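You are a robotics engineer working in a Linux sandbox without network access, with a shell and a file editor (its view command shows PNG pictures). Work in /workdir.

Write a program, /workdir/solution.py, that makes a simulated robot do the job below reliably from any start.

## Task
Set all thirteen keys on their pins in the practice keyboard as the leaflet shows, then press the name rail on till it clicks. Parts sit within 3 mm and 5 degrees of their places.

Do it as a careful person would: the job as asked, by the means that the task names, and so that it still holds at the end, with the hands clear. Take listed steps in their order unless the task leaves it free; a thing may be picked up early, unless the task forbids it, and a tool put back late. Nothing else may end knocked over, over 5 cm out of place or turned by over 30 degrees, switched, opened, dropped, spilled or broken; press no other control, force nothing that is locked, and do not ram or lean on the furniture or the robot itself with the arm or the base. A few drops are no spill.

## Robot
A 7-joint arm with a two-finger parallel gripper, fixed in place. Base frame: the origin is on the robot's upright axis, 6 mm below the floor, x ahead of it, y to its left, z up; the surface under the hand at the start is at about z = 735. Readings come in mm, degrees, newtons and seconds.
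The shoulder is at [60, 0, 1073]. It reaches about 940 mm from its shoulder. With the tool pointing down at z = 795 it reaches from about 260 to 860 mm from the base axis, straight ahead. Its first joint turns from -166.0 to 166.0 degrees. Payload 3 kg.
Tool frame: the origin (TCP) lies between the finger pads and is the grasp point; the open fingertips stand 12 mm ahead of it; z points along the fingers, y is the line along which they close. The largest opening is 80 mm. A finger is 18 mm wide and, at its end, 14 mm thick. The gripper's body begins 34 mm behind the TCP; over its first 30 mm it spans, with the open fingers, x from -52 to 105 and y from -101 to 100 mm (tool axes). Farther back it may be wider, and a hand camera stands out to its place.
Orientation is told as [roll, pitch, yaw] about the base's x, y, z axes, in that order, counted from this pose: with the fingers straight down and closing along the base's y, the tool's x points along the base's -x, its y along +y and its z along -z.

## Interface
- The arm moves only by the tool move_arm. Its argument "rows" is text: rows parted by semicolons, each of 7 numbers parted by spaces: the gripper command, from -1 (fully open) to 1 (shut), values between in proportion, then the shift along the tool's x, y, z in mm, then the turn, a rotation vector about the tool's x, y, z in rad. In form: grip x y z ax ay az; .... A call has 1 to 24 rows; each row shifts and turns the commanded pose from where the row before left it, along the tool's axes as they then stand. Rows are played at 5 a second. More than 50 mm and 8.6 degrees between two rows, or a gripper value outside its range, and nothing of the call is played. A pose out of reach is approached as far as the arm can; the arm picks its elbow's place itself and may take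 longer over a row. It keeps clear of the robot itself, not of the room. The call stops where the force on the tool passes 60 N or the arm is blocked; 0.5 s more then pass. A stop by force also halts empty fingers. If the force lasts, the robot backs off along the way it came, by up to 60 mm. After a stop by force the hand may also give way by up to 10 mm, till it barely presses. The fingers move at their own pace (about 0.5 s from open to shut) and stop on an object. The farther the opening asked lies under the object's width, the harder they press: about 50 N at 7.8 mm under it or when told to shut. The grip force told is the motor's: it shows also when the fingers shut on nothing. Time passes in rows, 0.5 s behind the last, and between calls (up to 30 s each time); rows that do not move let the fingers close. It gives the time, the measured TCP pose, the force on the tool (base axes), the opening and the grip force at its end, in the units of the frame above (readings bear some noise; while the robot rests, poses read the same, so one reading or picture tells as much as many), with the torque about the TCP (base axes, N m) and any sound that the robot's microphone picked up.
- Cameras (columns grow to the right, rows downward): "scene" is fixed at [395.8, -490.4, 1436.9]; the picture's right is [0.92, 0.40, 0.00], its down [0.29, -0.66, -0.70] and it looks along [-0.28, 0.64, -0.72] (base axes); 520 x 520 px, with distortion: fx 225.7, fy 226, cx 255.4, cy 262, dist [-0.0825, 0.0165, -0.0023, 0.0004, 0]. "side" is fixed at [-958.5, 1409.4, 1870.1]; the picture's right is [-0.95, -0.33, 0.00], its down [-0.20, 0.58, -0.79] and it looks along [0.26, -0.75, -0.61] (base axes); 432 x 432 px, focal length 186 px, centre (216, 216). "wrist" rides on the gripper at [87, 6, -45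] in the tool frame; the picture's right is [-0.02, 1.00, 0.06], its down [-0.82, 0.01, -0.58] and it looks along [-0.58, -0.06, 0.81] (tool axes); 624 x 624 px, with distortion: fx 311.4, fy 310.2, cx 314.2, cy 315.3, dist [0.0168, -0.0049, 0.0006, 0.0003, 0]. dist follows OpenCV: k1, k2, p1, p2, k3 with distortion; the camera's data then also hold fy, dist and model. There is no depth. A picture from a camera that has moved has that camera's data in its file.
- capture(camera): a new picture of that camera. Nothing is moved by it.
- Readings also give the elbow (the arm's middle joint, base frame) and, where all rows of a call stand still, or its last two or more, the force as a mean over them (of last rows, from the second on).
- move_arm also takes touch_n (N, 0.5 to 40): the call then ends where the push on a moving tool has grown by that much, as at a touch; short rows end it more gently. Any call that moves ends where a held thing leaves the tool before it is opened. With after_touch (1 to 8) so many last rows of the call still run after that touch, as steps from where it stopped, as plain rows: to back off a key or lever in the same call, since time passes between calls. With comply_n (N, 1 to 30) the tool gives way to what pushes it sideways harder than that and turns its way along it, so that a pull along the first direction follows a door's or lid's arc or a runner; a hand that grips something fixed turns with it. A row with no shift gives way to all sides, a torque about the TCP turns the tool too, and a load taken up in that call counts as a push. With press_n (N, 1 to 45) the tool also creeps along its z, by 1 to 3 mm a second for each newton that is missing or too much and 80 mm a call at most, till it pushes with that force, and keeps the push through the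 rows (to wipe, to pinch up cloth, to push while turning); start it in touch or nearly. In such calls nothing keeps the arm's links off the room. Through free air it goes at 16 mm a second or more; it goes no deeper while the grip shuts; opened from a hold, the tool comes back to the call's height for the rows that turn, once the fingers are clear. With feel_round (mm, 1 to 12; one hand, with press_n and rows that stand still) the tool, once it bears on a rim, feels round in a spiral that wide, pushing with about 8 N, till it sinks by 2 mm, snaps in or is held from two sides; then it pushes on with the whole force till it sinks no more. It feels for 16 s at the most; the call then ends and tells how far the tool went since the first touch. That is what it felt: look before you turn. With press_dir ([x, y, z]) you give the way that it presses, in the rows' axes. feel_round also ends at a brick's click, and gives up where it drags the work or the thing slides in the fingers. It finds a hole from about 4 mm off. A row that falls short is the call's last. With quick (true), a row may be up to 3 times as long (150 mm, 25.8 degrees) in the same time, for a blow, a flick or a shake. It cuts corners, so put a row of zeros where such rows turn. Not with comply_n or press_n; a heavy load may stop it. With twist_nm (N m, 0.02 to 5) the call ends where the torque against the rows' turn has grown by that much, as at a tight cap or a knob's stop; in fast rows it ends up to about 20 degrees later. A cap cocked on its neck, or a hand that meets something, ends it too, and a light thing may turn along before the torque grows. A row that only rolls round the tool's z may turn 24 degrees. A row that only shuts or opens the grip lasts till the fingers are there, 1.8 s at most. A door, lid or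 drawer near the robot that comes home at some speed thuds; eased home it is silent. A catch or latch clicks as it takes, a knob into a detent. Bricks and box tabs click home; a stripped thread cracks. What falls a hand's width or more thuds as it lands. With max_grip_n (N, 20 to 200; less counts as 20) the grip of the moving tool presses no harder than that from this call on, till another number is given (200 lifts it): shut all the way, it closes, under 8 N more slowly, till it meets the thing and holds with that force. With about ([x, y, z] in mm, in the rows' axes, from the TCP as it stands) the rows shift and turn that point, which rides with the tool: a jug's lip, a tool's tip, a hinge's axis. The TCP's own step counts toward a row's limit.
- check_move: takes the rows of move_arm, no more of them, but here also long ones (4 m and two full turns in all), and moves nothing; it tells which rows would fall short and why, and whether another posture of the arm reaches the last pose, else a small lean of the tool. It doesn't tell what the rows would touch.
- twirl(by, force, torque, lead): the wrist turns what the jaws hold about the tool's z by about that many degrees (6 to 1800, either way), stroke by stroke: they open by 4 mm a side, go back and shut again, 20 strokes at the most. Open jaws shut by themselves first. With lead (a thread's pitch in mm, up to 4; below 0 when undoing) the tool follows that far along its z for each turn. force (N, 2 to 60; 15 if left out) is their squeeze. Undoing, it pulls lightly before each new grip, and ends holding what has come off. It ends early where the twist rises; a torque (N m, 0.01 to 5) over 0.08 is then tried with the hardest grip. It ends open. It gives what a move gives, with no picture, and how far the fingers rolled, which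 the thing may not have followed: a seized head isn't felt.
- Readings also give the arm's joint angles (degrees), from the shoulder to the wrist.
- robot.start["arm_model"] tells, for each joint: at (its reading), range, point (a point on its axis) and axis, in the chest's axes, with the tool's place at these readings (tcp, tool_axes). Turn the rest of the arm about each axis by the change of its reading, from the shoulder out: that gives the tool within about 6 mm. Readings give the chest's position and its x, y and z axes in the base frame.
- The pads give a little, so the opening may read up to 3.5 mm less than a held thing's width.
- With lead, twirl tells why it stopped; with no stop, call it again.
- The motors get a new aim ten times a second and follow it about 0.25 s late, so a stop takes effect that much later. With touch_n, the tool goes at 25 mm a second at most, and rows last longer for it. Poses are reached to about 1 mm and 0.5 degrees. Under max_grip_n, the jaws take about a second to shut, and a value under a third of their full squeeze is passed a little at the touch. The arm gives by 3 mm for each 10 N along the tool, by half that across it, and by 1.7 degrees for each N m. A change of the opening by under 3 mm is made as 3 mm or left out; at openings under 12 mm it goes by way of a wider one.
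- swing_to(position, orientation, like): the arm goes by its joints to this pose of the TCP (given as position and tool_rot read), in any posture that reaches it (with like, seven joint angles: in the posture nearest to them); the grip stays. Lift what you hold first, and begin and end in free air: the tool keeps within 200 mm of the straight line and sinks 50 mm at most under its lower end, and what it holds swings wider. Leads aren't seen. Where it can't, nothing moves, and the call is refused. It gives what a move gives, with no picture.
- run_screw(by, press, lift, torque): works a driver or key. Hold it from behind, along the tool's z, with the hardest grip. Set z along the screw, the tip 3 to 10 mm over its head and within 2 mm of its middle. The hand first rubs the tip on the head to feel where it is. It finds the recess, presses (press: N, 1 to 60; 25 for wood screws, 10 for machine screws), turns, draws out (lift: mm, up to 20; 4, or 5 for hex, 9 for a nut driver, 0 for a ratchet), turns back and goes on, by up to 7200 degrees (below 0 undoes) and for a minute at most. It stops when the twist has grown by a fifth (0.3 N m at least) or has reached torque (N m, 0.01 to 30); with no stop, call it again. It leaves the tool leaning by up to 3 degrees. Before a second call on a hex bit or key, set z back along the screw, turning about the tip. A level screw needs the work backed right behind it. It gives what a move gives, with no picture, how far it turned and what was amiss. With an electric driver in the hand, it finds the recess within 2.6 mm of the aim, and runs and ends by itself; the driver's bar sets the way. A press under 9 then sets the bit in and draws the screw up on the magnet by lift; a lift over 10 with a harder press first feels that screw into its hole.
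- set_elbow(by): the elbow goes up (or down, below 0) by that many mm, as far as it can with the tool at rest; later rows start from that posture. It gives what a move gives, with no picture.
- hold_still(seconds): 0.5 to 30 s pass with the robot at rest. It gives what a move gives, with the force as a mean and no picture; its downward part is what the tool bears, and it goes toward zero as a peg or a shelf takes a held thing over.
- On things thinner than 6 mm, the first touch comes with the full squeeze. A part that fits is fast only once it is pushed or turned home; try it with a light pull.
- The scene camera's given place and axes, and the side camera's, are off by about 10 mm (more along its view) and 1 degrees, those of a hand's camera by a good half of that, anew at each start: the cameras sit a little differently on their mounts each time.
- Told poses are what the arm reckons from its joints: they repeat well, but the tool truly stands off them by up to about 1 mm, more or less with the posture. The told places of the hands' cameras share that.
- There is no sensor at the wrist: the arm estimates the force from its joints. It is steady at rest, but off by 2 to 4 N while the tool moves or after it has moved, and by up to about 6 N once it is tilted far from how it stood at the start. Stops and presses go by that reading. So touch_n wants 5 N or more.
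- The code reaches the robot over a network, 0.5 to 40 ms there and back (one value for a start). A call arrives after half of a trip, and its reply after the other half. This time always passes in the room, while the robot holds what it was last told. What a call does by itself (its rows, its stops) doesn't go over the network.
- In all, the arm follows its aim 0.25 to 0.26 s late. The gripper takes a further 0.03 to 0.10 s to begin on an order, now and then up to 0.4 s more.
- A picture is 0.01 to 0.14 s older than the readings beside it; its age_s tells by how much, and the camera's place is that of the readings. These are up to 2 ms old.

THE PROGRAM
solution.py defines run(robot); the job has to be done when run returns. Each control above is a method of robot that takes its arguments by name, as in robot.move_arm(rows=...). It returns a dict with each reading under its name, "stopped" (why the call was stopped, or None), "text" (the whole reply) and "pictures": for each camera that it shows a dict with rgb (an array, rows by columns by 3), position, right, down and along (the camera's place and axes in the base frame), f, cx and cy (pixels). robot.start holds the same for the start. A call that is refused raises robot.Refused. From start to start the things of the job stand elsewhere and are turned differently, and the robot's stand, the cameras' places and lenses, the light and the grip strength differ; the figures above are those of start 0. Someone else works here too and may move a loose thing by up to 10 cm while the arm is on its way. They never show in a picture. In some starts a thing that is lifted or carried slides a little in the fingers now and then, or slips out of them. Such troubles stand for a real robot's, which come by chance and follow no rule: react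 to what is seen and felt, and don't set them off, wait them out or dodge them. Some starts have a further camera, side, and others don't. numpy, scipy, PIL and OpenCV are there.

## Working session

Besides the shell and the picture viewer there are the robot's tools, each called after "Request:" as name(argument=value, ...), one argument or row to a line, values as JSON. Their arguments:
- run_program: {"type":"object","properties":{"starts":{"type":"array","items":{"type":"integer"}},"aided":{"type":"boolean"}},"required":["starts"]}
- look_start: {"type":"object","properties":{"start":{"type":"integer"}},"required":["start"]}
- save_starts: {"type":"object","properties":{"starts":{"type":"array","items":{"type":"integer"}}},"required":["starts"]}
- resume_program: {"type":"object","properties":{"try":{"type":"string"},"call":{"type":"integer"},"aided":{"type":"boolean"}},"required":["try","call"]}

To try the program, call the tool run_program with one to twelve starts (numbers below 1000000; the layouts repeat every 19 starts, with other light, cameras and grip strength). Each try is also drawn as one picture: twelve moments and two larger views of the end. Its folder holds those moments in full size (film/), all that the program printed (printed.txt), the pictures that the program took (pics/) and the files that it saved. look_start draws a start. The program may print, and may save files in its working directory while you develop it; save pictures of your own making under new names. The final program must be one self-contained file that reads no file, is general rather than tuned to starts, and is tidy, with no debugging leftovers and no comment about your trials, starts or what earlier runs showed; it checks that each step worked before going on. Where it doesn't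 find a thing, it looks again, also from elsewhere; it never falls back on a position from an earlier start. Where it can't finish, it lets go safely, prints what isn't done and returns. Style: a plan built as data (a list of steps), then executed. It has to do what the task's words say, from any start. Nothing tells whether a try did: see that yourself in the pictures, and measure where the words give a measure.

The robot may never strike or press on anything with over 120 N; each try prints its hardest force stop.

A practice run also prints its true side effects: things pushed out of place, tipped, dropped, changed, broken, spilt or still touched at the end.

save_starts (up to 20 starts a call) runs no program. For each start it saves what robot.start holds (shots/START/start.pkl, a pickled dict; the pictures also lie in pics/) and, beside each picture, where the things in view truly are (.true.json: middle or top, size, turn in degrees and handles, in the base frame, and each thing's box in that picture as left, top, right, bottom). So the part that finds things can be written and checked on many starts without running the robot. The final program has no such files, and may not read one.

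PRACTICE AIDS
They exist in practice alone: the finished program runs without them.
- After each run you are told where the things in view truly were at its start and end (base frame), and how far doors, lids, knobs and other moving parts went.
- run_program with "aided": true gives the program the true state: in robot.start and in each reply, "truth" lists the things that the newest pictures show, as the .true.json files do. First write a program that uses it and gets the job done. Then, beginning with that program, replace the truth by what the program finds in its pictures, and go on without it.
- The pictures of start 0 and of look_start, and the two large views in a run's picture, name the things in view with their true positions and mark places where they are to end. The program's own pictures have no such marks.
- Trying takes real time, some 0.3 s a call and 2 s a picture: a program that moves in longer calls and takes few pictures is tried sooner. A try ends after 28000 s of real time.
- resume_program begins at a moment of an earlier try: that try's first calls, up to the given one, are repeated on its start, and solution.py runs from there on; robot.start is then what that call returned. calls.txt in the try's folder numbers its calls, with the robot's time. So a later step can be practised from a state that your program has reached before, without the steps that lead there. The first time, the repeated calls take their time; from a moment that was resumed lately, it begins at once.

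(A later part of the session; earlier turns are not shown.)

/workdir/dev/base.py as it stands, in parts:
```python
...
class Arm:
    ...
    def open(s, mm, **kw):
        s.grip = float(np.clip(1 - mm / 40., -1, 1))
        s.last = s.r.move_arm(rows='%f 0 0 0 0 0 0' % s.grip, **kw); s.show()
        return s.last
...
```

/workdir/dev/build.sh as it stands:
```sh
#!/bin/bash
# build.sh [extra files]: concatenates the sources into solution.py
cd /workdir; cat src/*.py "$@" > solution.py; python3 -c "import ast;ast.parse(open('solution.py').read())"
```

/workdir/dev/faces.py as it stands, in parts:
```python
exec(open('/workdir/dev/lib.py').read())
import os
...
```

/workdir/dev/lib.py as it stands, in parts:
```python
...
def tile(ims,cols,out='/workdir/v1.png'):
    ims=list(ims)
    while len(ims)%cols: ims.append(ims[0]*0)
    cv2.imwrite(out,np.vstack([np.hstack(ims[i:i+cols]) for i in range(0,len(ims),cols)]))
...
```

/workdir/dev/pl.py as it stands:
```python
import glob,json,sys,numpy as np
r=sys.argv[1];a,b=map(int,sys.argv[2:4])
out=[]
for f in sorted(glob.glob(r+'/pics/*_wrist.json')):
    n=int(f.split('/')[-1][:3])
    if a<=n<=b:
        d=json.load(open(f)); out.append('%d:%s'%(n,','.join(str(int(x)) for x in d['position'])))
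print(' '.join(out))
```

Request:
run_program(
  starts=[117,118,581023,902314,200,201,202,203,204,205,206,207],
  aided=false,
)

```text
start 117: the program ran to its end; ended at 929 s after 570 calls; force stops 0; side effects: none; picture: runs/027_start117/film.png
truly, at the start (base frame, mm): key frame middle [371.0, 478.0, 769.0], turned -56.0 degrees; red dot key middle [522.0, 278.0, 747.0], turned -59.0 degrees; orange dot key middle [232.0, 765.0, 747.0], turned -59.0 degrees; yellow dot key middle [319.0, 619.0, 747.0], turned 120.0 degrees; green dot key middle [533.0, 390.0, 747.0], turned 106.0 degrees; teal dot key middle [593.0, 158.0, 747.0], turned -59.0 degrees; blue dot key middle [547.0, 235.0, 747.0], turned -59.0 degrees; purple dot key middle [186.0, 843.0, 747.0], turned -59.0 degrees; wide red dot key middle [257.0, 724.0, 747.0], turned -59.0 degrees; sharp key middle [287.0, 662.0, 753.0], turned -62.0 degrees; sharp key middle [504.0, 321.0, 753.0], turned 124.0 degrees; sharp key middle [210.0, 805.0, 753.0], turned -59.0 degrees; sharp key middle [570.0, 198.0, 753.0], turned -59.0 degrees; sharp key middle [268.0, 302.0, 753.0], turned -152.0 degrees; name rail middle [410.0, 103.0, 747.0], turned -52.0 degrees
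truly, at the end (base frame, mm): key frame middle [371.0, 478.0, 769.0], turned -56.0 degrees; red dot key middle [333.0, 545.0, 775.0], turned -56.0 degrees; orange dot key middle [345.0, 526.0, 775.0], turned -56.0 degrees; yellow dot key middle [356.0, 508.0, 775.0], turned -56.0 degrees; green dot key middle [369.0, 490.0, 775.0], turned -57.0 degrees; teal dot key middle [381.0, 472.0, 775.0], turned -56.0 degrees; blue dot key middle [393.0, 454.0, 775.0], turned -56.0 degrees; purple dot key middle [405.0, 435.0, 775.0], turned -56.0 degrees; wide red dot key middle [417.0, 417.0, 775.0], turned -56.0 degrees; sharp key middle [357.0, 550.0, 780.0], turned -56.0 degrees; sharp key middle [407.0, 476.0, 780.0], turned -56.0 degrees; sharp key middle [372.0, 529.0, 780.0], turned -56.0 degrees; sharp key middle [393.0, 496.0, 780.0], turned -56.0 degrees; sharp key middle [420.0, 454.0, 780.0], turned -56.0 degrees; name rail middle [405.0, 501.0, 802.0], turned 124.0 degrees; keyboard project board middle [359.0, 483.0, 732.0], turned -59.0 degrees

start 118: the program ran to its end; ended at 1828 s after 1058 calls; force stops 0; side effects: none; picture: runs/027_start118/film.png
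truly, at the start (base frame, mm): key frame middle [515.0, 127.0, 768.0], turned -92.0 degrees; red dot key middle [504.0, -128.0, 745.0], turned -92.0 degrees; orange dot key middle [524.0, 429.0, 745.0], turned -92.0 degrees; yellow dot key middle [486.0, -34.0, 745.0], turned 88.0 degrees; green dot key middle [525.0, 284.0, 745.0], turned -84.0 degrees; teal dot key middle [528.0, -348.0, 734.0], turned -173.0 degrees; blue dot key middle [502.0, -177.0, 745.0], turned -92.0 degrees; purple dot key middle [527.0, 519.0, 745.0], turned -92.0 degrees; wide red dot key middle [522.0, 382.0, 745.0], turned -92.0 degrees; sharp key middle [516.0, 337.0, 751.0], turned 81.0 degrees; sharp key middle [516.0, -70.0, 751.0], turned 82.0 degrees; sharp key middle [526.0, 474.0, 751.0], turned -92.0 degrees; sharp key middle [502.0, -220.0, 751.0], turned -92.0 degrees; sharp key middle [360.0, 304.0, 751.0], turned -175.0 degrees; name rail middle [314.0, -120.0, 745.0], turned 84.0 degrees
truly, at the end (base frame, mm): key frame middle [516.0, 127.0, 768.0], turned -92.0 degrees; red dot key middle [523.0, 208.0, 774.0], turned -92.0 degrees; orange dot key middle [522.0, 185.0, 774.0], turned -92.0 degrees; yellow dot key middle [521.0, 162.0, 774.0], turned -92.0 degrees; green dot key middle [520.0, 139.0, 774.0], turned -92.0 degrees; teal dot key middle [520.0, 116.0, 774.0], turned -92.0 degrees; blue dot key middle [518.0, 93.0, 774.0], turned -92.0 degrees; purple dot key middle [517.0, 70.0, 774.0], turned -92.0 degrees; wide red dot key middle [517.0, 47.0, 774.0], turned -92.0 degrees; sharp key middle [546.0, 130.0, 780.0], turned -92.0 degrees; sharp key middle [546.0, 170.0, 780.0], turned -92.0 degrees; sharp key middle [544.0, 103.0, 780.0], turned -92.0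 degrees; sharp key middle [548.0, 198.0, 780.0], turned -92.0 degrees; sharp key middle [543.0, 77.0, 780.0], turned -92.0 degrees; name rail middle [559.0, 126.0, 803.0], turned 88.0 degrees; keyboard project board middle [480.0, 128.0, 730.0], turned -92.0 degrees
G: G does not go onto its pins
G: G does not go onto its pins
G: G is no longer where it was
G: G does not go onto its pins

start 581023: the program ran to its end; ended at 891 s after 564 calls; force stops 0; side effects: none; picture: runs/027_start581023/film.png
truly, at the start (base frame, mm): key frame middle [371.0, 478.0, 769.0], turned -56.0 degrees; red dot key middle [522.0, 278.0, 747.0], turned -59.0 degrees; orange dot key middle [232.0, 765.0, 747.0], turned -59.0 degrees; yellow dot key middle [319.0, 619.0, 747.0], turned 120.0 degrees; green dot key middle [533.0, 390.0, 747.0], turned 106.0 degrees; teal dot key middle [593.0, 158.0, 747.0], turned -59.0 degrees; blue dot key middle [547.0, 235.0, 747.0], turned -59.0 degrees; purple dot key middle [186.0, 843.0, 747.0], turned -59.0 degrees; wide red dot key middle [257.0, 724.0, 747.0], turned -59.0 degrees; sharp key middle [287.0, 662.0, 753.0], turned -62.0 degrees; sharp key middle [505.0, 321.0, 753.0], turned 124.0 degrees; sharp key middle [210.0, 805.0, 753.0], turned -59.0 degrees; sharp key middle [570.0, 198.0, 753.0], turned -59.0 degrees; sharp key middle [268.0, 302.0, 753.0], turned -152.0 degrees; name rail middle [410.0, 103.0, 747.0], turned -52.0 degrees; keyboard project board middle [359.0, 483.0, 732.0], turned -59.0 degrees
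truly, at the end (base frame, mm): key frame middle [372.0, 479.0, 769.0], turned -56.0 degrees; red dot key middle [333.0, 544.0, 775.0], turned -57.0 degrees; orange dot key middle [345.0, 527.0, 775.0], turned -56.0 degrees; yellow dot key middle [357.0, 508.0, 775.0], turned -56.0 degrees; green dot key middle [369.0, 490.0, 775.0], turned -56.0 degrees; teal dot key middle [381.0, 472.0, 775.0], turned -56.0 degrees; blue dot key middle [394.0, 454.0, 775.0], turned -56.0 degrees; purple dot key middle [406.0, 436.0, 775.0], turned -56.0 degrees; wide red dot key middle [418.0, 417.0, 775.0], turned -56.0 degrees; sharp key middle [372.0, 528.0, 780.0], turned -56.0 degrees; sharp key middle [407.0, 476.0, 780.0], turned -56.0 degrees; sharp key middle [357.0, 550.0, 780.0], turned -56.0 degrees; sharp key middle [393.0, 497.0, 780.0], turned -56.0 degrees; sharp key middle [421.0, 455.0, 780.0], turned -56.0 degrees; name rail middle [406.0, 502.0, 802.0], turned 124.0 degrees; keyboard project board middle [359.0, 483.0, 732.0], turned -59.0 degrees
high C: high C is no longer where it was

start 902314: the program ran to its end; ended at 1609 s after 1011 calls; force stops 0; side effects: none; picture: runs/027_start902314/film.png
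truly, at the start (base frame, mm): key frame middle [515.0, 127.0, 768.0], turned -92.0 degrees; red dot key middle [504.0, -128.0, 745.0], turned -92.0 degrees; orange dot key middle [524.0, 429.0, 745.0], turned -92.0 degrees; yellow dot key middle [486.0, -34.0, 745.0], turned 88.0 degrees; green dot key middle [524.0, 284.0, 745.0], turned -84.0 degrees; teal dot key middle [528.0, -346.0, 734.0], turned -172.0 degrees; blue dot key middle [503.0, -177.0, 745.0], turned -92.0 degrees; purple dot key middle [527.0, 519.0, 745.0], turned -92.0 degrees; wide red dot key middle [522.0, 382.0, 745.0], turned -92.0 degrees; sharp key middle [516.0, 337.0, 751.0], turned 81.0 degrees; sharp key middle [516.0, -70.0, 751.0], turned 82.0 degrees; sharp key middle [526.0, 474.0, 751.0], turned -92.0 degrees; sharp key middle [502.0, -220.0, 751.0], turned -92.0 degrees; sharp key middle [360.0, 304.0, 751.0], turned -175.0 degrees; name rail middle [314.0, -120.0, 745.0], turned 84.0 degrees; keyboard project board middle [479.0, 128.0, 730.0], turned -92.0 degrees
truly, at the end (base frame, mm): key frame middle [516.0, 127.0, 768.0], turned -92.0 degrees; red dot key middle [523.0, 208.0, 774.0], turned -92.0 degrees; orange dot key middle [523.0, 185.0, 774.0], turned -92.0 degrees; yellow dot key middle [522.0, 162.0, 774.0], turned -92.0 degrees; green dot key middle [521.0, 138.0, 774.0], turned -92.0 degrees; teal dot key middle [520.0, 116.0, 774.0], turned -92.0 degrees; blue dot key middle [519.0, 92.0, 774.0], turned -92.0 degrees; purple dot key middle [518.0, 69.0, 774.0], turned -92.0 degrees; wide red dot key middle [517.0, 46.0, 774.0], turned -92.0 degrees; sharp key middle [546.0, 130.0, 780.0], turned -92.0 degrees; sharp key middle [547.0, 170.0, 780.0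], turned -92.0 degrees; sharp key middle [544.0, 103.0, 780.0], turned -92.0 degrees; sharp key middle [549.0, 198.0, 780.0], turned -92.0 degrees; sharp key middle [543.0, 77.0, 780.0], turned -92.0 degrees; name rail middle [559.0, 126.0, 803.0], turned -92.0 degrees; keyboard project board middle [480.0, 128.0, 730.0], turned -92.0 degrees
D: D is no longer where it was
G: G is not to be made out in the fingers
G: G is not to be made out in the fingers
G: G is not to be made out in the fingers
G: no way to take hold of G

start 200: the program ran to its end; ended at 967 s after 581 calls; force stops 0; side effects: none; picture: runs/027_start200/film.png
truly, at the start (base frame, mm): key frame middle [517.0, 322.0, 776.0], turned -70.0 degrees; red dot key middle [587.0, 60.0, 752.0], turned -77.0 degrees; orange dot key middle [460.0, 615.0, 752.0], turned -77.0 degrees; yellow dot key middle [550.0, 145.0, 752.0], turned 96.0 degrees; green dot key middle [493.0, 490.0, 752.0], turned 98.0 degrees; teal dot key middle [618.0, -77.0, 752.0], turned -77.0 degrees; blue dot key middle [598.0, 11.0, 752.0], turned -77.0 degrees; purple dot key middle [440.0, 705.0, 752.0], turned -77.0 degrees; wide red dot key middle [471.0, 568.0, 752.0], turned -77.0 degrees; sharp key middle [482.0, 523.0, 758.0], turned 103.0 degrees; sharp key middle [569.0, 116.0, 758.0], turned 95.0 degrees; sharp key middle [451.0, 661.0, 758.0], turned -77.0 degrees; sharp key middle [609.0, -32.0, 758.0], turned -77.0 degrees; sharp key middle [345.0, 289.0, 758.0], turned 18.0 degrees; name rail middle [443.0, -47.0, 752.0], turned 88.0 degrees; keyboard project board middle [496.0, 307.0, 737.0], turned -77.0 degrees
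truly, at the end (base frame, mm): key frame middle [517.0, 322.0, 776.0], turned -70.0 degrees; red dot key middle [495.0, 400.0, 782.0], turned -70.0 degrees; orange dot key middle [502.0, 379.0, 782.0], turned -71.0 degrees; yellow dot key middle [510.0, 357.0, 782.0], turned -71.0 degrees; green dot key middle [517.0, 335.0, 782.0], turned -70.0 degrees; teal dot key middle [526.0, 313.0, 782.0], turned -70.0 degrees; blue dot key middle [534.0, 291.0, 782.0], turned -71.0 degrees; purple dot key middle [541.0, 269.0, 782.0], turned -71.0 degrees; wide red dot key middle [549.0, 247.0, 782.0], turned -71.0 degrees; sharp key middle [563.0, 285.0, 788.0], turned -71.0 degrees; sharp key middle [545.0, 336.0, 788.0], turned -70.0 degrees; sharp key middle [531.0, 374.0, 788.0], turned -70.0 degrees; sharp key middle [554.0, 310.0, 788.0], turned -71.0 degrees; sharp key middle [522.0, 400.0, 788.0], turned -70.0 degrees; name rail middle [558.0, 337.0, 811.0], turned 110.0 degrees; keyboard project board middle [496.0, 307.0, 737.0], turned -77.0 degrees
high C: high C is no longer where it was

start 201: the program ran to its end; ended at 865 s after 521 calls; force stops 0; side effects: none; picture: runs/027_start201/film.png
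truly, at the start (base frame, mm): key frame middle [368.0, 406.0, 773.0], turned -63.0 degrees; red dot key middle [486.0, 192.0, 750.0], turned -60.0 degrees; orange dot key middle [260.0, 554.0, 750.0], turned -55.0 degrees; yellow dot key middle [418.0, 260.0, 750.0], turned 114.0 degrees; green dot key middle [194.0, 692.0, 750.0], turned 120.0 degrees; teal dot key middle [557.0, 70.0, 750.0], turned -60.0 degrees; blue dot key middle [511.0, 148.0, 750.0], turned -60.0 degrees; purple dot key middle [148.0, 770.0, 750.0], turned -60.0 degrees; wide red dot key middle [220.0, 648.0, 750.0], turned -60.0 degrees; sharp key middle [244.0, 608.0, 756.0], turned -60.0 degrees; sharp key middle [449.0, 241.0, 756.0], turned 110.0 degrees; sharp key middle [172.0, 731.0, 756.0], turned -60.0 degrees; sharp key middle [535.0, 110.0, 756.0], turned -60.0 degrees; sharp key middle [195.0, 309.0, 756.0], turned 25.0 degrees; name rail middle [346.0, 91.0, 750.0], turned -47.0 degrees; keyboard project board middle [323.0, 402.0, 736.0], turned -60.0 degrees
truly, at the end (base frame, mm): key frame middle [368.0, 406.0, 773.0], turned -63.0 degrees; red dot key middle [337.0, 477.0, 778.0], turned -63.0 degrees; orange dot key middle [348.0, 457.0, 778.0], turned -63.0 degrees; yellow dot key middle [357.0, 438.0, 778.0], turned -63.0 degrees; green dot key middle [367.0, 418.0, 778.0], turned -64.0 degrees; teal dot key middle [376.0, 398.0, 778.0], turned -63.0 degrees; blue dot key middle [386.0, 379.0, 778.0], turned -63.0 degrees; purple dot key middle [396.0, 359.0, 778.0], turned -63.0 degrees; wide red dot key middle [406.0, 339.0, 778.0], turned -64.0 degrees; sharp key middle [363.0, 480.0, 784.0], turned -63.0 degrees; sharp key middle [392.0, 422.0, 784.0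], turned -64.0 degrees; sharp key middle [375.0, 456.0, 784.0], turned -64.0 degrees; sharp key middle [404.0, 400.0, 784.0], turned -63.0 degrees; sharp key middle [414.0, 377.0, 784.0], turned -63.0 degrees; name rail middle [405.0, 425.0, 806.0], turned -63.0 degrees; keyboard project board middle [323.0, 402.0, 736.0], turned -60.0 degrees

start 202: the program ran to its end; ended at 902 s after 562 calls; force stops 0; side effects: none; picture: runs/027_start202/film.png
truly, at the start (base frame, mm): key frame middle [302.0, 413.0, 779.0], turned -56.0 degrees; red dot key middle [480.0, 219.0, 755.0], turned -52.0 degrees; orange dot key middle [143.0, 651.0, 755.0], turned -52.0 degrees; yellow dot key middle [425.0, 288.0, 755.0], turned 128.0 degrees; green dot key middle [245.0, 550.0, 755.0], turned 120.0 degrees; teal dot key middle [623.0, 2.0, 747.0], turned -28.0 degrees; blue dot key middle [509.0, 181.0, 755.0], turned -52.0 degrees; purple dot key middle [89.0, 720.0, 755.0], turned -52.0 degrees; wide red dot key middle [171.0, 614.0, 755.0], turned -52.0 degrees; sharp key middle [197.0, 564.0, 761.0], turned 119.0 degrees; sharp key middle [462.0, 262.0, 761.0], turned 133.0 degrees; sharp key middle [116.0, 686.0, 761.0], turned -52.0 degrees; sharp key middle [536.0, 148.0, 761.0], turned -52.0 degrees; sharp key middle [188.0, 280.0, 761.0], turned 26.0 degrees; name rail middle [357.0, 112.0, 758.0], turned 125.0 degrees
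truly, at the end (base frame, mm): key frame middle [302.0, 413.0, 779.0], turned -56.0 degrees; red dot key middle [261.0, 482.0, 784.0], turned -56.0 degrees; orange dot key middle [274.0, 463.0, 784.0], turned -56.0 degrees; yellow dot key middle [287.0, 444.0, 784.0], turned -56.0 degrees; green dot key middle [299.0, 425.0, 784.0], turned -56.0 degrees; teal dot key middle [312.0, 406.0, 784.0], turned -56.0 degrees; blue dot key middle [325.0, 387.0, 784.0], turned -56.0 degrees; purple dot key middle [338.0, 368.0, 784.0], turned -56.0 degrees; wide red dot key middle [351.0, 350.0, 784.0], turned -56.0 degrees; sharp key middle [302.0, 465.0, 790.0], turned -56.0 degrees; sharp key middle [340.0, 411.0, 790.0], turned -56.0 degrees; sharp key middle [288.0, 489.0, 790.0], turned -56.0 degrees; sharp key middle [325.0, 433.0, 790.0], turned -56.0 degrees; sharp key middle [354.0, 389.0, 790.0], turned -56.0 degrees; name rail middle [338.0, 437.0, 813.0], turned 124.0 degrees; keyboard project board middle [298.0, 395.0, 740.0], turned -52.0 degrees
rail: rail is no longer where it was

start 203: the program ran to its end; ended at 768 s after 475 calls; force stops 0; side effects: none; picture: runs/027_start203/film.png
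truly, at the start (base frame, mm): key frame middle [527.0, 354.0, 769.0], turned -66.0 degrees; red dot key middle [596.0, 101.0, 745.0], turned -78.0 degrees; orange dot key middle [472.0, 662.0, 745.0], turned -78.0 degrees; yellow dot key middle [607.0, 52.0, 745.0], turned -77.0 degrees; green dot key middle [433.0, 45.0, 745.0], turned 13.0 degrees; teal dot key middle [627.0, -37.0, 745.0], turned -78.0 degrees; blue dot key middle [585.0, 194.0, 745.0], turned -73.0 degrees; purple dot key middle [452.0, 752.0, 745.0], turned -78.0 degrees; wide red dot key middle [482.0, 614.0, 745.0], turned -78.0 degrees; sharp key middle [493.0, 569.0, 751.0], turned 102.0 degrees; sharp key middle [595.0, 158.0, 751.0], turned 107.0 degrees; sharp key middle [463.0, 707.0, 751.0], turned -78.0 degrees; sharp key middle [618.0, 8.0, 751.0], turned -78.0 degrees; sharp key middle [364.0, 296.0, 751.0], turned 14.0 degrees; name rail middle [494.0, 530.0, 748.0], turned 14.0 degrees
truly, at the end (base frame, mm): key frame middle [527.0, 354.0, 769.0], turned -66.0 degrees; red dot key middle [498.0, 429.0, 775.0], turned -66.0 degrees; orange dot key middle [508.0, 409.0, 775.0], turned -66.0 degrees; yellow dot key middle [518.0, 388.0, 775.0], turned -65.0 degrees; green dot key middle [527.0, 366.0, 775.0], turned -65.0 degrees; teal dot key middle [536.0, 345.0, 775.0], turned -66.0 degrees; blue dot key middle [546.0, 324.0, 775.0], turned -66.0 degrees; purple dot key middle [555.0, 303.0, 775.0], turned -66.0 degrees; wide red dot key middle [565.0, 282.0, 775.0], turned -65.0 degrees; sharp key middle [575.0, 321.0, 781.0], turned -66.0 degrees; sharp key middle [564.0, 345.0, 781.0], turned -66.0 degrees; sharp key middle [536.0, 406.0, 781.0], turned -66.0 degrees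; sharp key middle [524.0, 431.0, 781.0], turned -65.0 degrees; sharp key middle [553.0, 370.0, 781.0], turned -66.0 degrees; name rail middle [567.0, 372.0, 803.0], turned -66.0 degrees; keyboard project board middle [508.0, 350.0, 730.0], turned -78.0 degrees

start 204: the program ran to its end; ended at 1611 s after 888 calls; force stops 0; side effects: none; picture: runs/027_start204/film.png
truly, at the start (base frame, mm): key frame middle [669.0, 22.0, 776.0], turned -98.0 degrees; red dot key middle [625.0, -221.0, 753.0], turned -98.0 degrees; orange dot key middle [703.0, 324.0, 753.0], turned -98.0 degrees; yellow dot key middle [671.0, 191.0, 753.0], turned 77.0 degrees; green dot key middle [636.0, -123.0, 753.0], turned -97.0 degrees; teal dot key middle [579.0, -436.0, 745.0], turned -90.0 degrees; blue dot key middle [618.0, -269.0, 753.0], turned -98.0 degrees; purple dot key middle [471.0, -206.0, 753.0], turned 8.0 degrees; wide red dot key middle [697.0, 278.0, 753.0], turned -98.0 degrees; sharp key middle [695.0, 222.0, 759.0], turned 80.0 degrees; sharp key middle [648.0, -173.0, 759.0], turned -93.0 degrees; sharp key middle [711.0, 368.0, 759.0], turned -98.0 degrees; sharp key middle [613.0, -311.0, 759.0], turned -98.0 degrees; sharp key middle [493.0, 68.0, 759.0], turned -11.0 degrees; name rail middle [557.0, 340.0, 756.0], turned 80.0 degrees; keyboard project board middle [628.0, 33.0, 738.0], turned -98.0 degrees
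truly, at the end (base frame, mm): key frame middle [685.0, -40.0, 776.0], turned -76.0 degrees; red dot key middle [670.0, 38.0, 782.0], turned -76.0 degrees; orange dot key middle [676.0, 16.0, 782.0], turned -76.0 degrees; yellow dot key middle [680.0, -6.0, 782.0], turned -76.0 degrees; green dot key middle [655.0, -172.0, 753.0], turned -76.0 degrees; teal dot key middle [579.0, -436.0, 745.0], turned -90.0 degrees; blue dot key middle [618.0, -269.0, 753.0], turned -98.0 degrees; purple dot key middle [471.0, -206.0, 753.0], turned 8.0 degrees; wide red dot key middle [697.0, 278.0, 753.0], turned -98.0 degrees; sharp key middle [695.0, 222.0, 759.0], turned 80.0 degrees; sharp key middle [650.0, -193.0, 759.0], turned -77.0 degrees; sharp key middle [711.0, 368.0, 759.0], turned -98.0 degrees; sharp key middle [613.0, -311.0, 759.0], turned -98.0 degrees; sharp key middle [493.0, 68.0, 759.0], turned -11.0 degrees; name rail middle [557.0, 340.0, 756.0], turned 80.0 degrees; keyboard project board middle [628.0, 33.0, 738.0], turned -98.0 degrees
F: no way to take hold of sharp
F: no way to take hold of sharp
F: no way to take hold of sharp
F: no way to take hold of F
F: no way to take hold of F
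F: no way to take hold of F
F: no way to take hold of F
F: no way to take hold of F
F: no way to take hold of F
F: no way to take hold of F
F: no way to take hold of F
F: no way to take hold of F
F: no way to take hold of F
F: no way to take hold of F
F: no way to take hold of F
F: no way to take hold of F
Stopped: F could not be seated. Not done: seat F; seat G; seat A; seat B; seat high C; seat C sharp; seat D sharp; seat F sharp; seat G sharp; seat A sharp; check_keys; seat rail; press_rail

start 205: the program ran to its end; ended at 843 s after 503 calls; force stops 0; side effects: none; picture: runs/027_start205/film.png
truly, at the start (base frame, mm): key frame middle [499.0, 300.0, 783.0], turned -72.0 degrees; red dot key middle [573.0, 56.0, 759.0], turned -76.0 degrees; orange dot key middle [437.0, 587.0, 759.0], turned -76.0 degrees; yellow dot key middle [423.0, -4.0, 759.0], turned 12.0 degrees; green dot key middle [489.0, 451.0, 759.0], turned -77.0 degrees; teal dot key middle [659.0, -143.0, 750.0], turned -82.0 degrees; blue dot key middle [585.0, 10.0, 759.0], turned -76.0 degrees; purple dot key middle [415.0, 672.0, 759.0], turned -76.0 degrees; wide red dot key middle [448.0, 542.0, 759.0], turned -76.0 degrees; sharp key middle [460.0, 486.0, 765.0], turned 99.0 degrees; sharp key middle [550.0, 109.0, 765.0], turned -76.0 degrees; sharp key middle [427.0, 630.0, 765.0], turned -76.0 degrees; sharp key middle [597.0, -32.0, 765.0], turned -76.0 degrees; sharp key middle [292.0, 319.0, 765.0], turned 14.0 degrees; name rail middle [555.0, 157.0, 762.0], turned -163.0 degrees; keyboard project board middle [477.0, 290.0, 744.0], turned -76.0 degrees
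truly, at the end (base frame, mm): key frame middle [499.0, 300.0, 783.0], turned -72.0 degrees; red dot key middle [478.0, 379.0, 788.0], turned -72.0 degrees; orange dot key middle [486.0, 357.0, 788.0], turned -72.0 degrees; yellow dot key middle [493.0, 335.0, 788.0], turned -71.0 degrees; green dot key middle [500.0, 313.0, 788.0], turned -71.0 degrees; teal dot key middle [508.0, 291.0, 788.0], turned -72.0 degrees; blue dot key middle [515.0, 268.0, 788.0], turned -72.0 degrees; purple dot key middle [522.0, 246.0, 788.0], turned -72.0 degrees; wide red dot key middle [530.0, 225.0, 788.0], turned -71.0 degrees; sharp key middle [506.0, 378.0, 794.0], turned -72.0 degrees; sharp key middle [515.0, 352.0, 794.0], turned -72.0 degrees; sharp key middle [536.0, 288.0, 794.0], turned -71.0 degrees; sharp key middle [544.0, 262.0, 794.0], turned -72.0 degrees; sharp key middle [527.0, 313.0, 794.0], turned -72.0 degrees; name rail middle [541.0, 314.0, 817.0], turned -72.0 degrees; keyboard project board middle [477.0, 290.0, 744.0], turned -76.0 degrees

start 206: the program ran to its end; ended at 902 s after 553 calls; force stops 0; side effects: none; picture: runs/027_start206/film.png
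truly, at the start (base frame, mm): key frame middle [311.0, 515.0, 780.0], turned -53.0 degrees; red dot key middle [479.0, 307.0, 756.0], turned -52.0 degrees; orange dot key middle [137.0, 752.0, 756.0], turned -52.0 degrees; yellow dot key middle [439.0, 384.0, 756.0], turned 125.0 degrees; green dot key middle [227.0, 657.0, 756.0], turned 119.0 degrees; teal dot key middle [563.0, 197.0, 756.0], turned -52.0 degrees; blue dot key middle [509.0, 267.0, 756.0], turned -52.0 degrees; purple dot key middle [81.0, 824.0, 756.0], turned -52.0 degrees; wide red dot key middle [166.0, 714.0, 756.0], turned -52.0 degrees; sharp key middle [194.0, 679.0, 762.0], turned 128.0 degrees; sharp key middle [450.0, 359.0, 762.0], turned 121.0 degrees; sharp key middle [109.0, 789.0, 762.0], turned -52.0 degrees; sharp key middle [537.0, 233.0, 762.0], turned -52.0 degrees; sharp key middle [193.0, 384.0, 762.0], turned 32.0 degrees; name rail middle [327.0, 185.0, 756.0], turned -44.0 degrees
truly, at the end (base frame, mm): key frame middle [311.0, 515.0, 780.0], turned -53.0 degrees; red dot key middle [266.0, 582.0, 786.0], turned -53.0 degrees; orange dot key middle [280.0, 563.0, 786.0], turned -53.0 degrees; yellow dot key middle [294.0, 545.0, 786.0], turned -53.0 degrees; green dot key middle [307.0, 527.0, 786.0], turned -53.0 degrees; teal dot key middle [322.0, 508.0, 786.0], turned -53.0 degrees; blue dot key middle [336.0, 490.0, 786.0], turned -53.0 degrees; purple dot key middle [350.0, 471.0, 786.0], turned -53.0 degrees; wide red dot key middle [363.0, 453.0, 786.0], turned -53.0 degrees; sharp key middle [309.0, 568.0, 792.0], turned -53.0 degrees; sharp key middle [366.0, 493.0, 792.0], turned -53.0 degrees; sharp key middle [333.0, 535.0, 792.0], turned -53.0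 degrees; sharp key middle [349.0, 514.0, 792.0], turned -53.0 degrees; sharp key middle [292.0, 589.0, 792.0], turned -53.0 degrees; name rail middle [346.0, 541.0, 815.0], turned -53.0 degrees; keyboard project board middle [296.0, 490.0, 741.0], turned -52.0 degrees

start 207: the program ran to its end; ended at 942 s after 554 calls; force stops 0; side effects: none; picture: runs/027_start207/film.png
truly, at the start (base frame, mm): key frame middle [362.0, 465.0, 768.0], turned -43.0 degrees; red dot key middle [523.0, 283.0, 745.0], turned -46.0 degrees; orange dot key middle [558.0, 246.0, 745.0], turned -46.0 degrees; yellow dot key middle [415.0, 175.0, 745.0], turned -121.0 degrees; green dot key middle [118.0, 708.0, 745.0], turned -46.0 degrees; teal dot key middle [622.0, 179.0, 745.0], turned -46.0 degrees; blue dot key middle [469.0, 360.0, 745.0], turned 137.0 degrees; purple dot key middle [53.0, 777.0, 745.0], turned -46.0 degrees; wide red dot key middle [153.0, 672.0, 745.0], turned -46.0 degrees; sharp key middle [203.0, 637.0, 751.0], turned -52.0 degrees; sharp key middle [480.0, 325.0, 751.0], turned 135.0 degrees; sharp key middle [86.0, 743.0, 751.0], turned -46.0 degrees; sharp key middle [591.0, 213.0, 751.0], turned -46.0 degrees; sharp key middle [192.0, 340.0, 751.0], turned 36.0 degrees; name rail middle [222.0, 584.0, 748.0], turned 45.0 degrees; keyboard project board middle [314.0, 455.0, 730.0], turned -46.0 degrees
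truly, at the end (base frame, mm): key frame middle [362.0, 465.0, 768.0], turned -43.0 degrees; red dot key middle [307.0, 522.0, 774.0], turned -43.0 degrees; orange dot key middle [324.0, 506.0, 774.0], turned -43.0 degrees; yellow dot key middle [340.0, 491.0, 774.0], turned -43.0 degrees; green dot key middle [357.0, 476.0, 774.0], turned -43.0 degrees; teal dot key middle [374.0, 460.0, 774.0], turned -43.0 degrees; blue dot key middle [390.0, 445.0, 774.0], turned -43.0 degrees; purple dot key middle [407.0, 430.0, 774.0], turned -43.0 degrees; wide red dot key middle [423.0, 415.0, 774.0], turned -43.0 degrees; sharp key middle [418.0, 454.0, 779.0], turned -43.0 degrees; sharp key middle [351.0, 516.0, 779.0], turned -43.0 degrees; sharp key middle [331.0, 534.0, 779.0], turned -43.0 degrees; sharp key middle [380.0, 489.0, 779.0], turned -43.0 degrees; sharp key middle [399.0, 471.0, 779.0], turned -43.0 degrees; name rail middle [391.0, 496.0, 802.0], turned 137.0 degrees; keyboard project board middle [314.0, 455.0, 730.0], turned -46.0 degrees
C sharp: the arm stopped: stopped in row 3: the held thing left the tool; the commanded pose is now the measured one
```

```bash
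cd /workdir && python3 dev/pl.py runs/027_start204 128 215 && python3 - <<'E'
exec(open('dev/lib.py').read())
r='runs/027_start204'
al=[n for n in sorted(int(f.split('/')[-1].split('_')[0]) for f in glob.glob(r+'/pics/*_wrist.json')) if n>=140][:18]
ims=[]
for n in al:
    im=cv2.resize(cv2.imread(f'{r}/pics/{n:03d}_wrist.png')[::-1,::-1],(240,240),interpolation=cv2.INTER_AREA)
    cv2.putText(im,str(n),(5,15),0,.5,(0,0,255),1);ims.append(im)
tile(ims,6)
E
```

```text
134:554,90,922 136:554,90,877 139:554,91,860 142:555,89,877 145:554,90,854 150:574,141,945 154:561,35,945 157:697,179,936 160:696,179,862 170:651,62,944 173:651,62,984 177:435,44,1141 181:513,-23,993 185:649,-8,948 188:648,-9,904 190:648,-9,881 197:556,14,946 200:584,-89,945 203:577,310,1083 206:536,34,1082 212:495,-240,1083
```

View /workdir/v1.png

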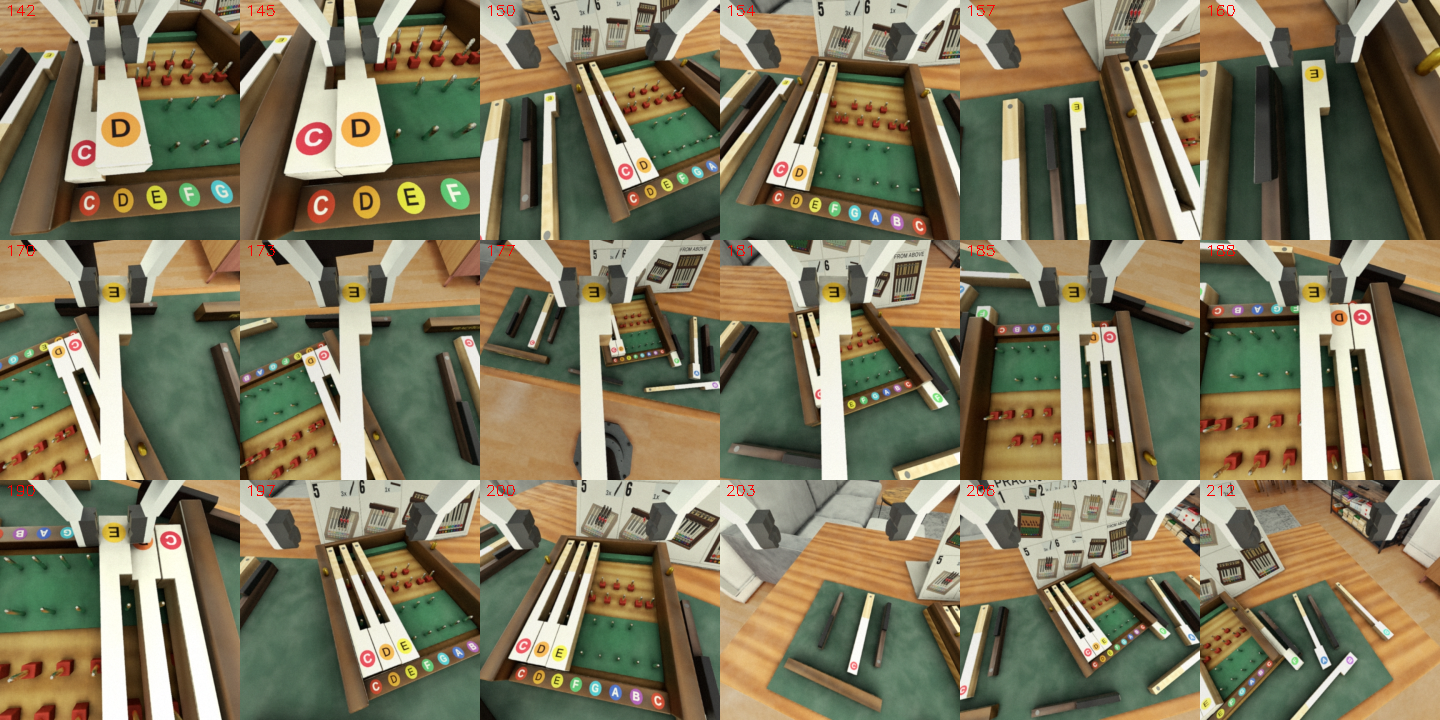

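```bash
cd /workdir && python3 - <<'E'
import glob
r='runs/027_start204'
al=sorted(int(f.split('/')[-1].split('_')[0]) for f in glob.glob(r+'/pics/*_wrist.json'))[1:]
L=[l.strip() for l in open(r+'/calls.txt')]
caps=[i for i,l in enumerate(L) if l.endswith('capture')]
a,b=caps[al.index(160)],caps[al.index(170)]
print('; '.join(L[a:b+1]))
E
ls runs/027_start204/film | tr '\n' ' '; cmp solution.py dev/final_025.py && echo saved
```

```text
136 218.7 s capture; 137 220.4 s move_arm; 138 221.3 s move_arm; 139 222.6 s move_arm; 140 228.0 s move_arm; 141 229.3 s move_arm; 142 230.8 s swing_to; 143 231.5 s move_arm; 144 232.4 s move_arm; 145 232.4 s capture
00_0s.png 01_40s.png 02_74s.png 03_161s.png 04_237s.png 05_334s.png 06_498s.png 07_739s.png 08_961s.png 09_1194s.png 10_1416s.png 11_1611s.png saved
```

```bash
cd /workdir && cat > solution.py <<'E'
def run(robot):
    print({k: robot.start.get(k) for k in ("time", "position", "tool_rot", "force", "stopped")}, robot.start["text"][-200:])
    robot.capture(camera="scene")
E
```

```text
(no output)
```

Request:
resume_program(
  try="027_start204",
  call=140,
)

```text
start 204: the program ran to its end; ended at 228 s after 1 calls; force stops 0; side effects: kb e1 is still touched; picture: runs/028_start204/film.png
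truly, at the start (base frame, mm): key frame middle [669.0, 22.0, 776.0], turned -98.0 degrees; red dot key middle [625.0, -221.0, 753.0], turned -98.0 degrees; orange dot key middle [703.0, 324.0, 753.0], turned -98.0 degrees; yellow dot key middle [671.0, 191.0, 753.0], turned 77.0 degrees; green dot key middle [636.0, -123.0, 753.0], turned -97.0 degrees; teal dot key middle [579.0, -436.0, 745.0], turned -90.0 degrees; blue dot key middle [618.0, -269.0, 753.0], turned -98.0 degrees; purple dot key middle [471.0, -206.0, 753.0], turned 8.0 degrees; wide red dot key middle [697.0, 278.0, 753.0], turned -98.0 degrees; sharp key middle [695.0, 222.0, 759.0], turned 80.0 degrees; sharp key middle [648.0, -173.0, 759.0], turned -93.0 degrees; sharp key middle [711.0, 368.0, 759.0], turned -98.0 degrees; sharp key middle [613.0, -311.0, 759.0], turned -98.0 degrees; sharp key middle [493.0, 68.0, 759.0], turned -11.0 degrees; name rail middle [557.0, 340.0, 756.0], turned 80.0 degrees; keyboard project board middle [628.0, 33.0, 738.0], turned -98.0 degrees
truly, at the end (base frame, mm): key frame middle [685.0, -40.0, 776.0], turned -76.0 degrees; red dot key middle [670.0, 38.0, 782.0], turned -76.0 degrees; orange dot key middle [676.0, 16.0, 782.0], turned -76.0 degrees; yellow dot key middle [692.0, 17.0, 842.0], turned -123.0 degrees; teal dot key middle [579.0, -436.0, 745.0], turned -90.0 degrees; blue dot key middle [618.0, -269.0, 753.0], turned -98.0 degrees; purple dot key middle [471.0, -206.0, 753.0], turned 8.0 degrees; wide red dot key middle [697.0, 278.0, 753.0], turned -98.0 degrees; sharp key middle [695.0, 222.0, 759.0], turned 80.0 degrees; sharp key middle [650.0, -193.0, 759.0], turned -77.0 degrees; sharp key middle [711.0, 368.0, 759.0], turned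 -98.0 degrees; sharp key middle [613.0, -311.0, 759.0], turned -98.0 degrees; sharp key middle [493.0, 68.0, 759.0], turned -11.0 degrees; name rail middle [557.0, 340.0, 756.0], turned 80.0 degrees; keyboard project board middle [628.0, 33.0, 738.0], turned -98.0 degrees; keyboard leaflet middle [955.0, -97.0, 867.0], turned -84.0 degrees
{'time': 228.0, 'position': [610.5, 67.4, 874.0], 'tool_rot': [-4.8, 10.0, 148.0], 'force': [-0.9, -2.0, -2.4], 'stopped': None} 1.4, -121.5]
elbow: [231.0, -24.0, 1350.1]
joints allow a turn about the tool's z of: [300.0, -110.0]
chest position: [0.0, 0.2, 1073.0]
chest axes: [[1.0, 0.0, 0.0], [0.0, 1.0, 0.0], [0.0, 0.0, 1.0]]
```

```bash
cd /workdir && cp solution.py dev/probe.py && cp dev/final_025.py solution.py; cat dev/resume.py
```

```text
# resume.py runs/NNN_startS CALL [extra files]: builds a solution.py that goes on from that saved state
import sys,base64,subprocess
d=base64.b64encode(open('%s/s%04d.pkl'%(sys.argv[1],int(sys.argv[2])),'rb').read()).decode()
open('/tmp/res.py','w').write('''
import base64
_d = pickle.loads(base64.b64decode("%s"))
def measure(self):
    d = _d; self.eye.mount.error = d['error']; self.arm.aim = d['aim']; self.arm.asked = d['asked']; self.arm.robot.count = %d
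    b = Bench.__new__(Bench); b.eye = self.eye; b.scale = d['scale']; b.frame = Body('frame', frame_shape(b.scale), d['frame']); b.layout = d['layout']; b.level = d['level']; b.grey = d['grey']; b.shapes = part_shapes(b.scale)
    b.loose = []; b.name_costs = {}
    for n, T, c in d['loose']:
        p = Body(n, b.shapes[n], T); b.loose.append(p); b.name_costs[p] = c
    b.fitted = {k: Body(n, b.shapes[n], T) for k, (n, T) in d['fitted'].items()}
    self.arm.hub = apply(b.layout, [0, -30, 0]); self.bench = b; self.planner = Planner(self.arm, b)
Job.measure = measure
def _ei(self, arm): self.arm, self.mount, self.told = arm, Mount(), _d['told']
Eye.__init__ = _ei
_ri = _Robot.__init__
def _ri2(self, r):
    _ri(self, r); self.start = dict(r.start)
    if 'position' not in self.start: self.start = dict(r.hold_still(seconds=0.5))
    self.start['arm_model'] = _d['model']
_Robot.__init__ = _ri2
PLAN[1:] = PLAN[PLAN.index(('seat', _d['place'])):]
'''%(d,int(sys.argv[2])))
subprocess.run(['/workdir/dev/build.sh','dev/dbg.py','dev/dbg2.py','/tmp/res.py']+sys.argv[3:])
```

```bash
cd /workdir && cmp solution.py dev/final_025.py && echo same; wc -l src/*; ls; ls dev; cat dev/build.sh
```

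```text
same
  185 src/a_geo.py
   80 src/b_kit.py
   90 src/c_view.py
  103 src/d_fit.py
  322 src/e_find.py
  195 src/g_arm.py
   89 src/h_eye.py
  149 src/i_scene.py
  219 src/j_plan.py
  375 src/k_job.py
 1807 total
all_scene.png
all_wrist.png
dev
pics
runs
shots
solution.py
src
start0
survey.py
v1.png
v2.png
v3.png
base.py
build.sh
cal0.pkl
dbg.py
dbg2.py
e1.py
e2.py
e3.py
e4.py
ed.py
end023.txt
end024.txt
ends.py
faces.py
faces2.py
final_024.py
final_025.py
gl.py
gt.py
leaf.py
lib.py
log.sh
log2.py
m1.py
m2.py
m3.py
m4.py
m5.py
m6.py
m7.py
meas.py
mont.py
pl.py
probe.py
railv.py
replay.py
resume.py
seg.sh
survey2.py
sv.py
sv2.py
t1.py
t10.py
t11.py
t12.py
t13.py
t14.py
t2.py
t3.py
t4.py
t5.py
t6.py
t7.py
t8.py
t9.py
#!/bin/bash
# build.sh [extra files]: concatenates the sources into solution.py
cd /workdir; cat src/*.py "$@" > solution.py; python3 -c "import ast;ast.parse(open('solution.py').read())"
```

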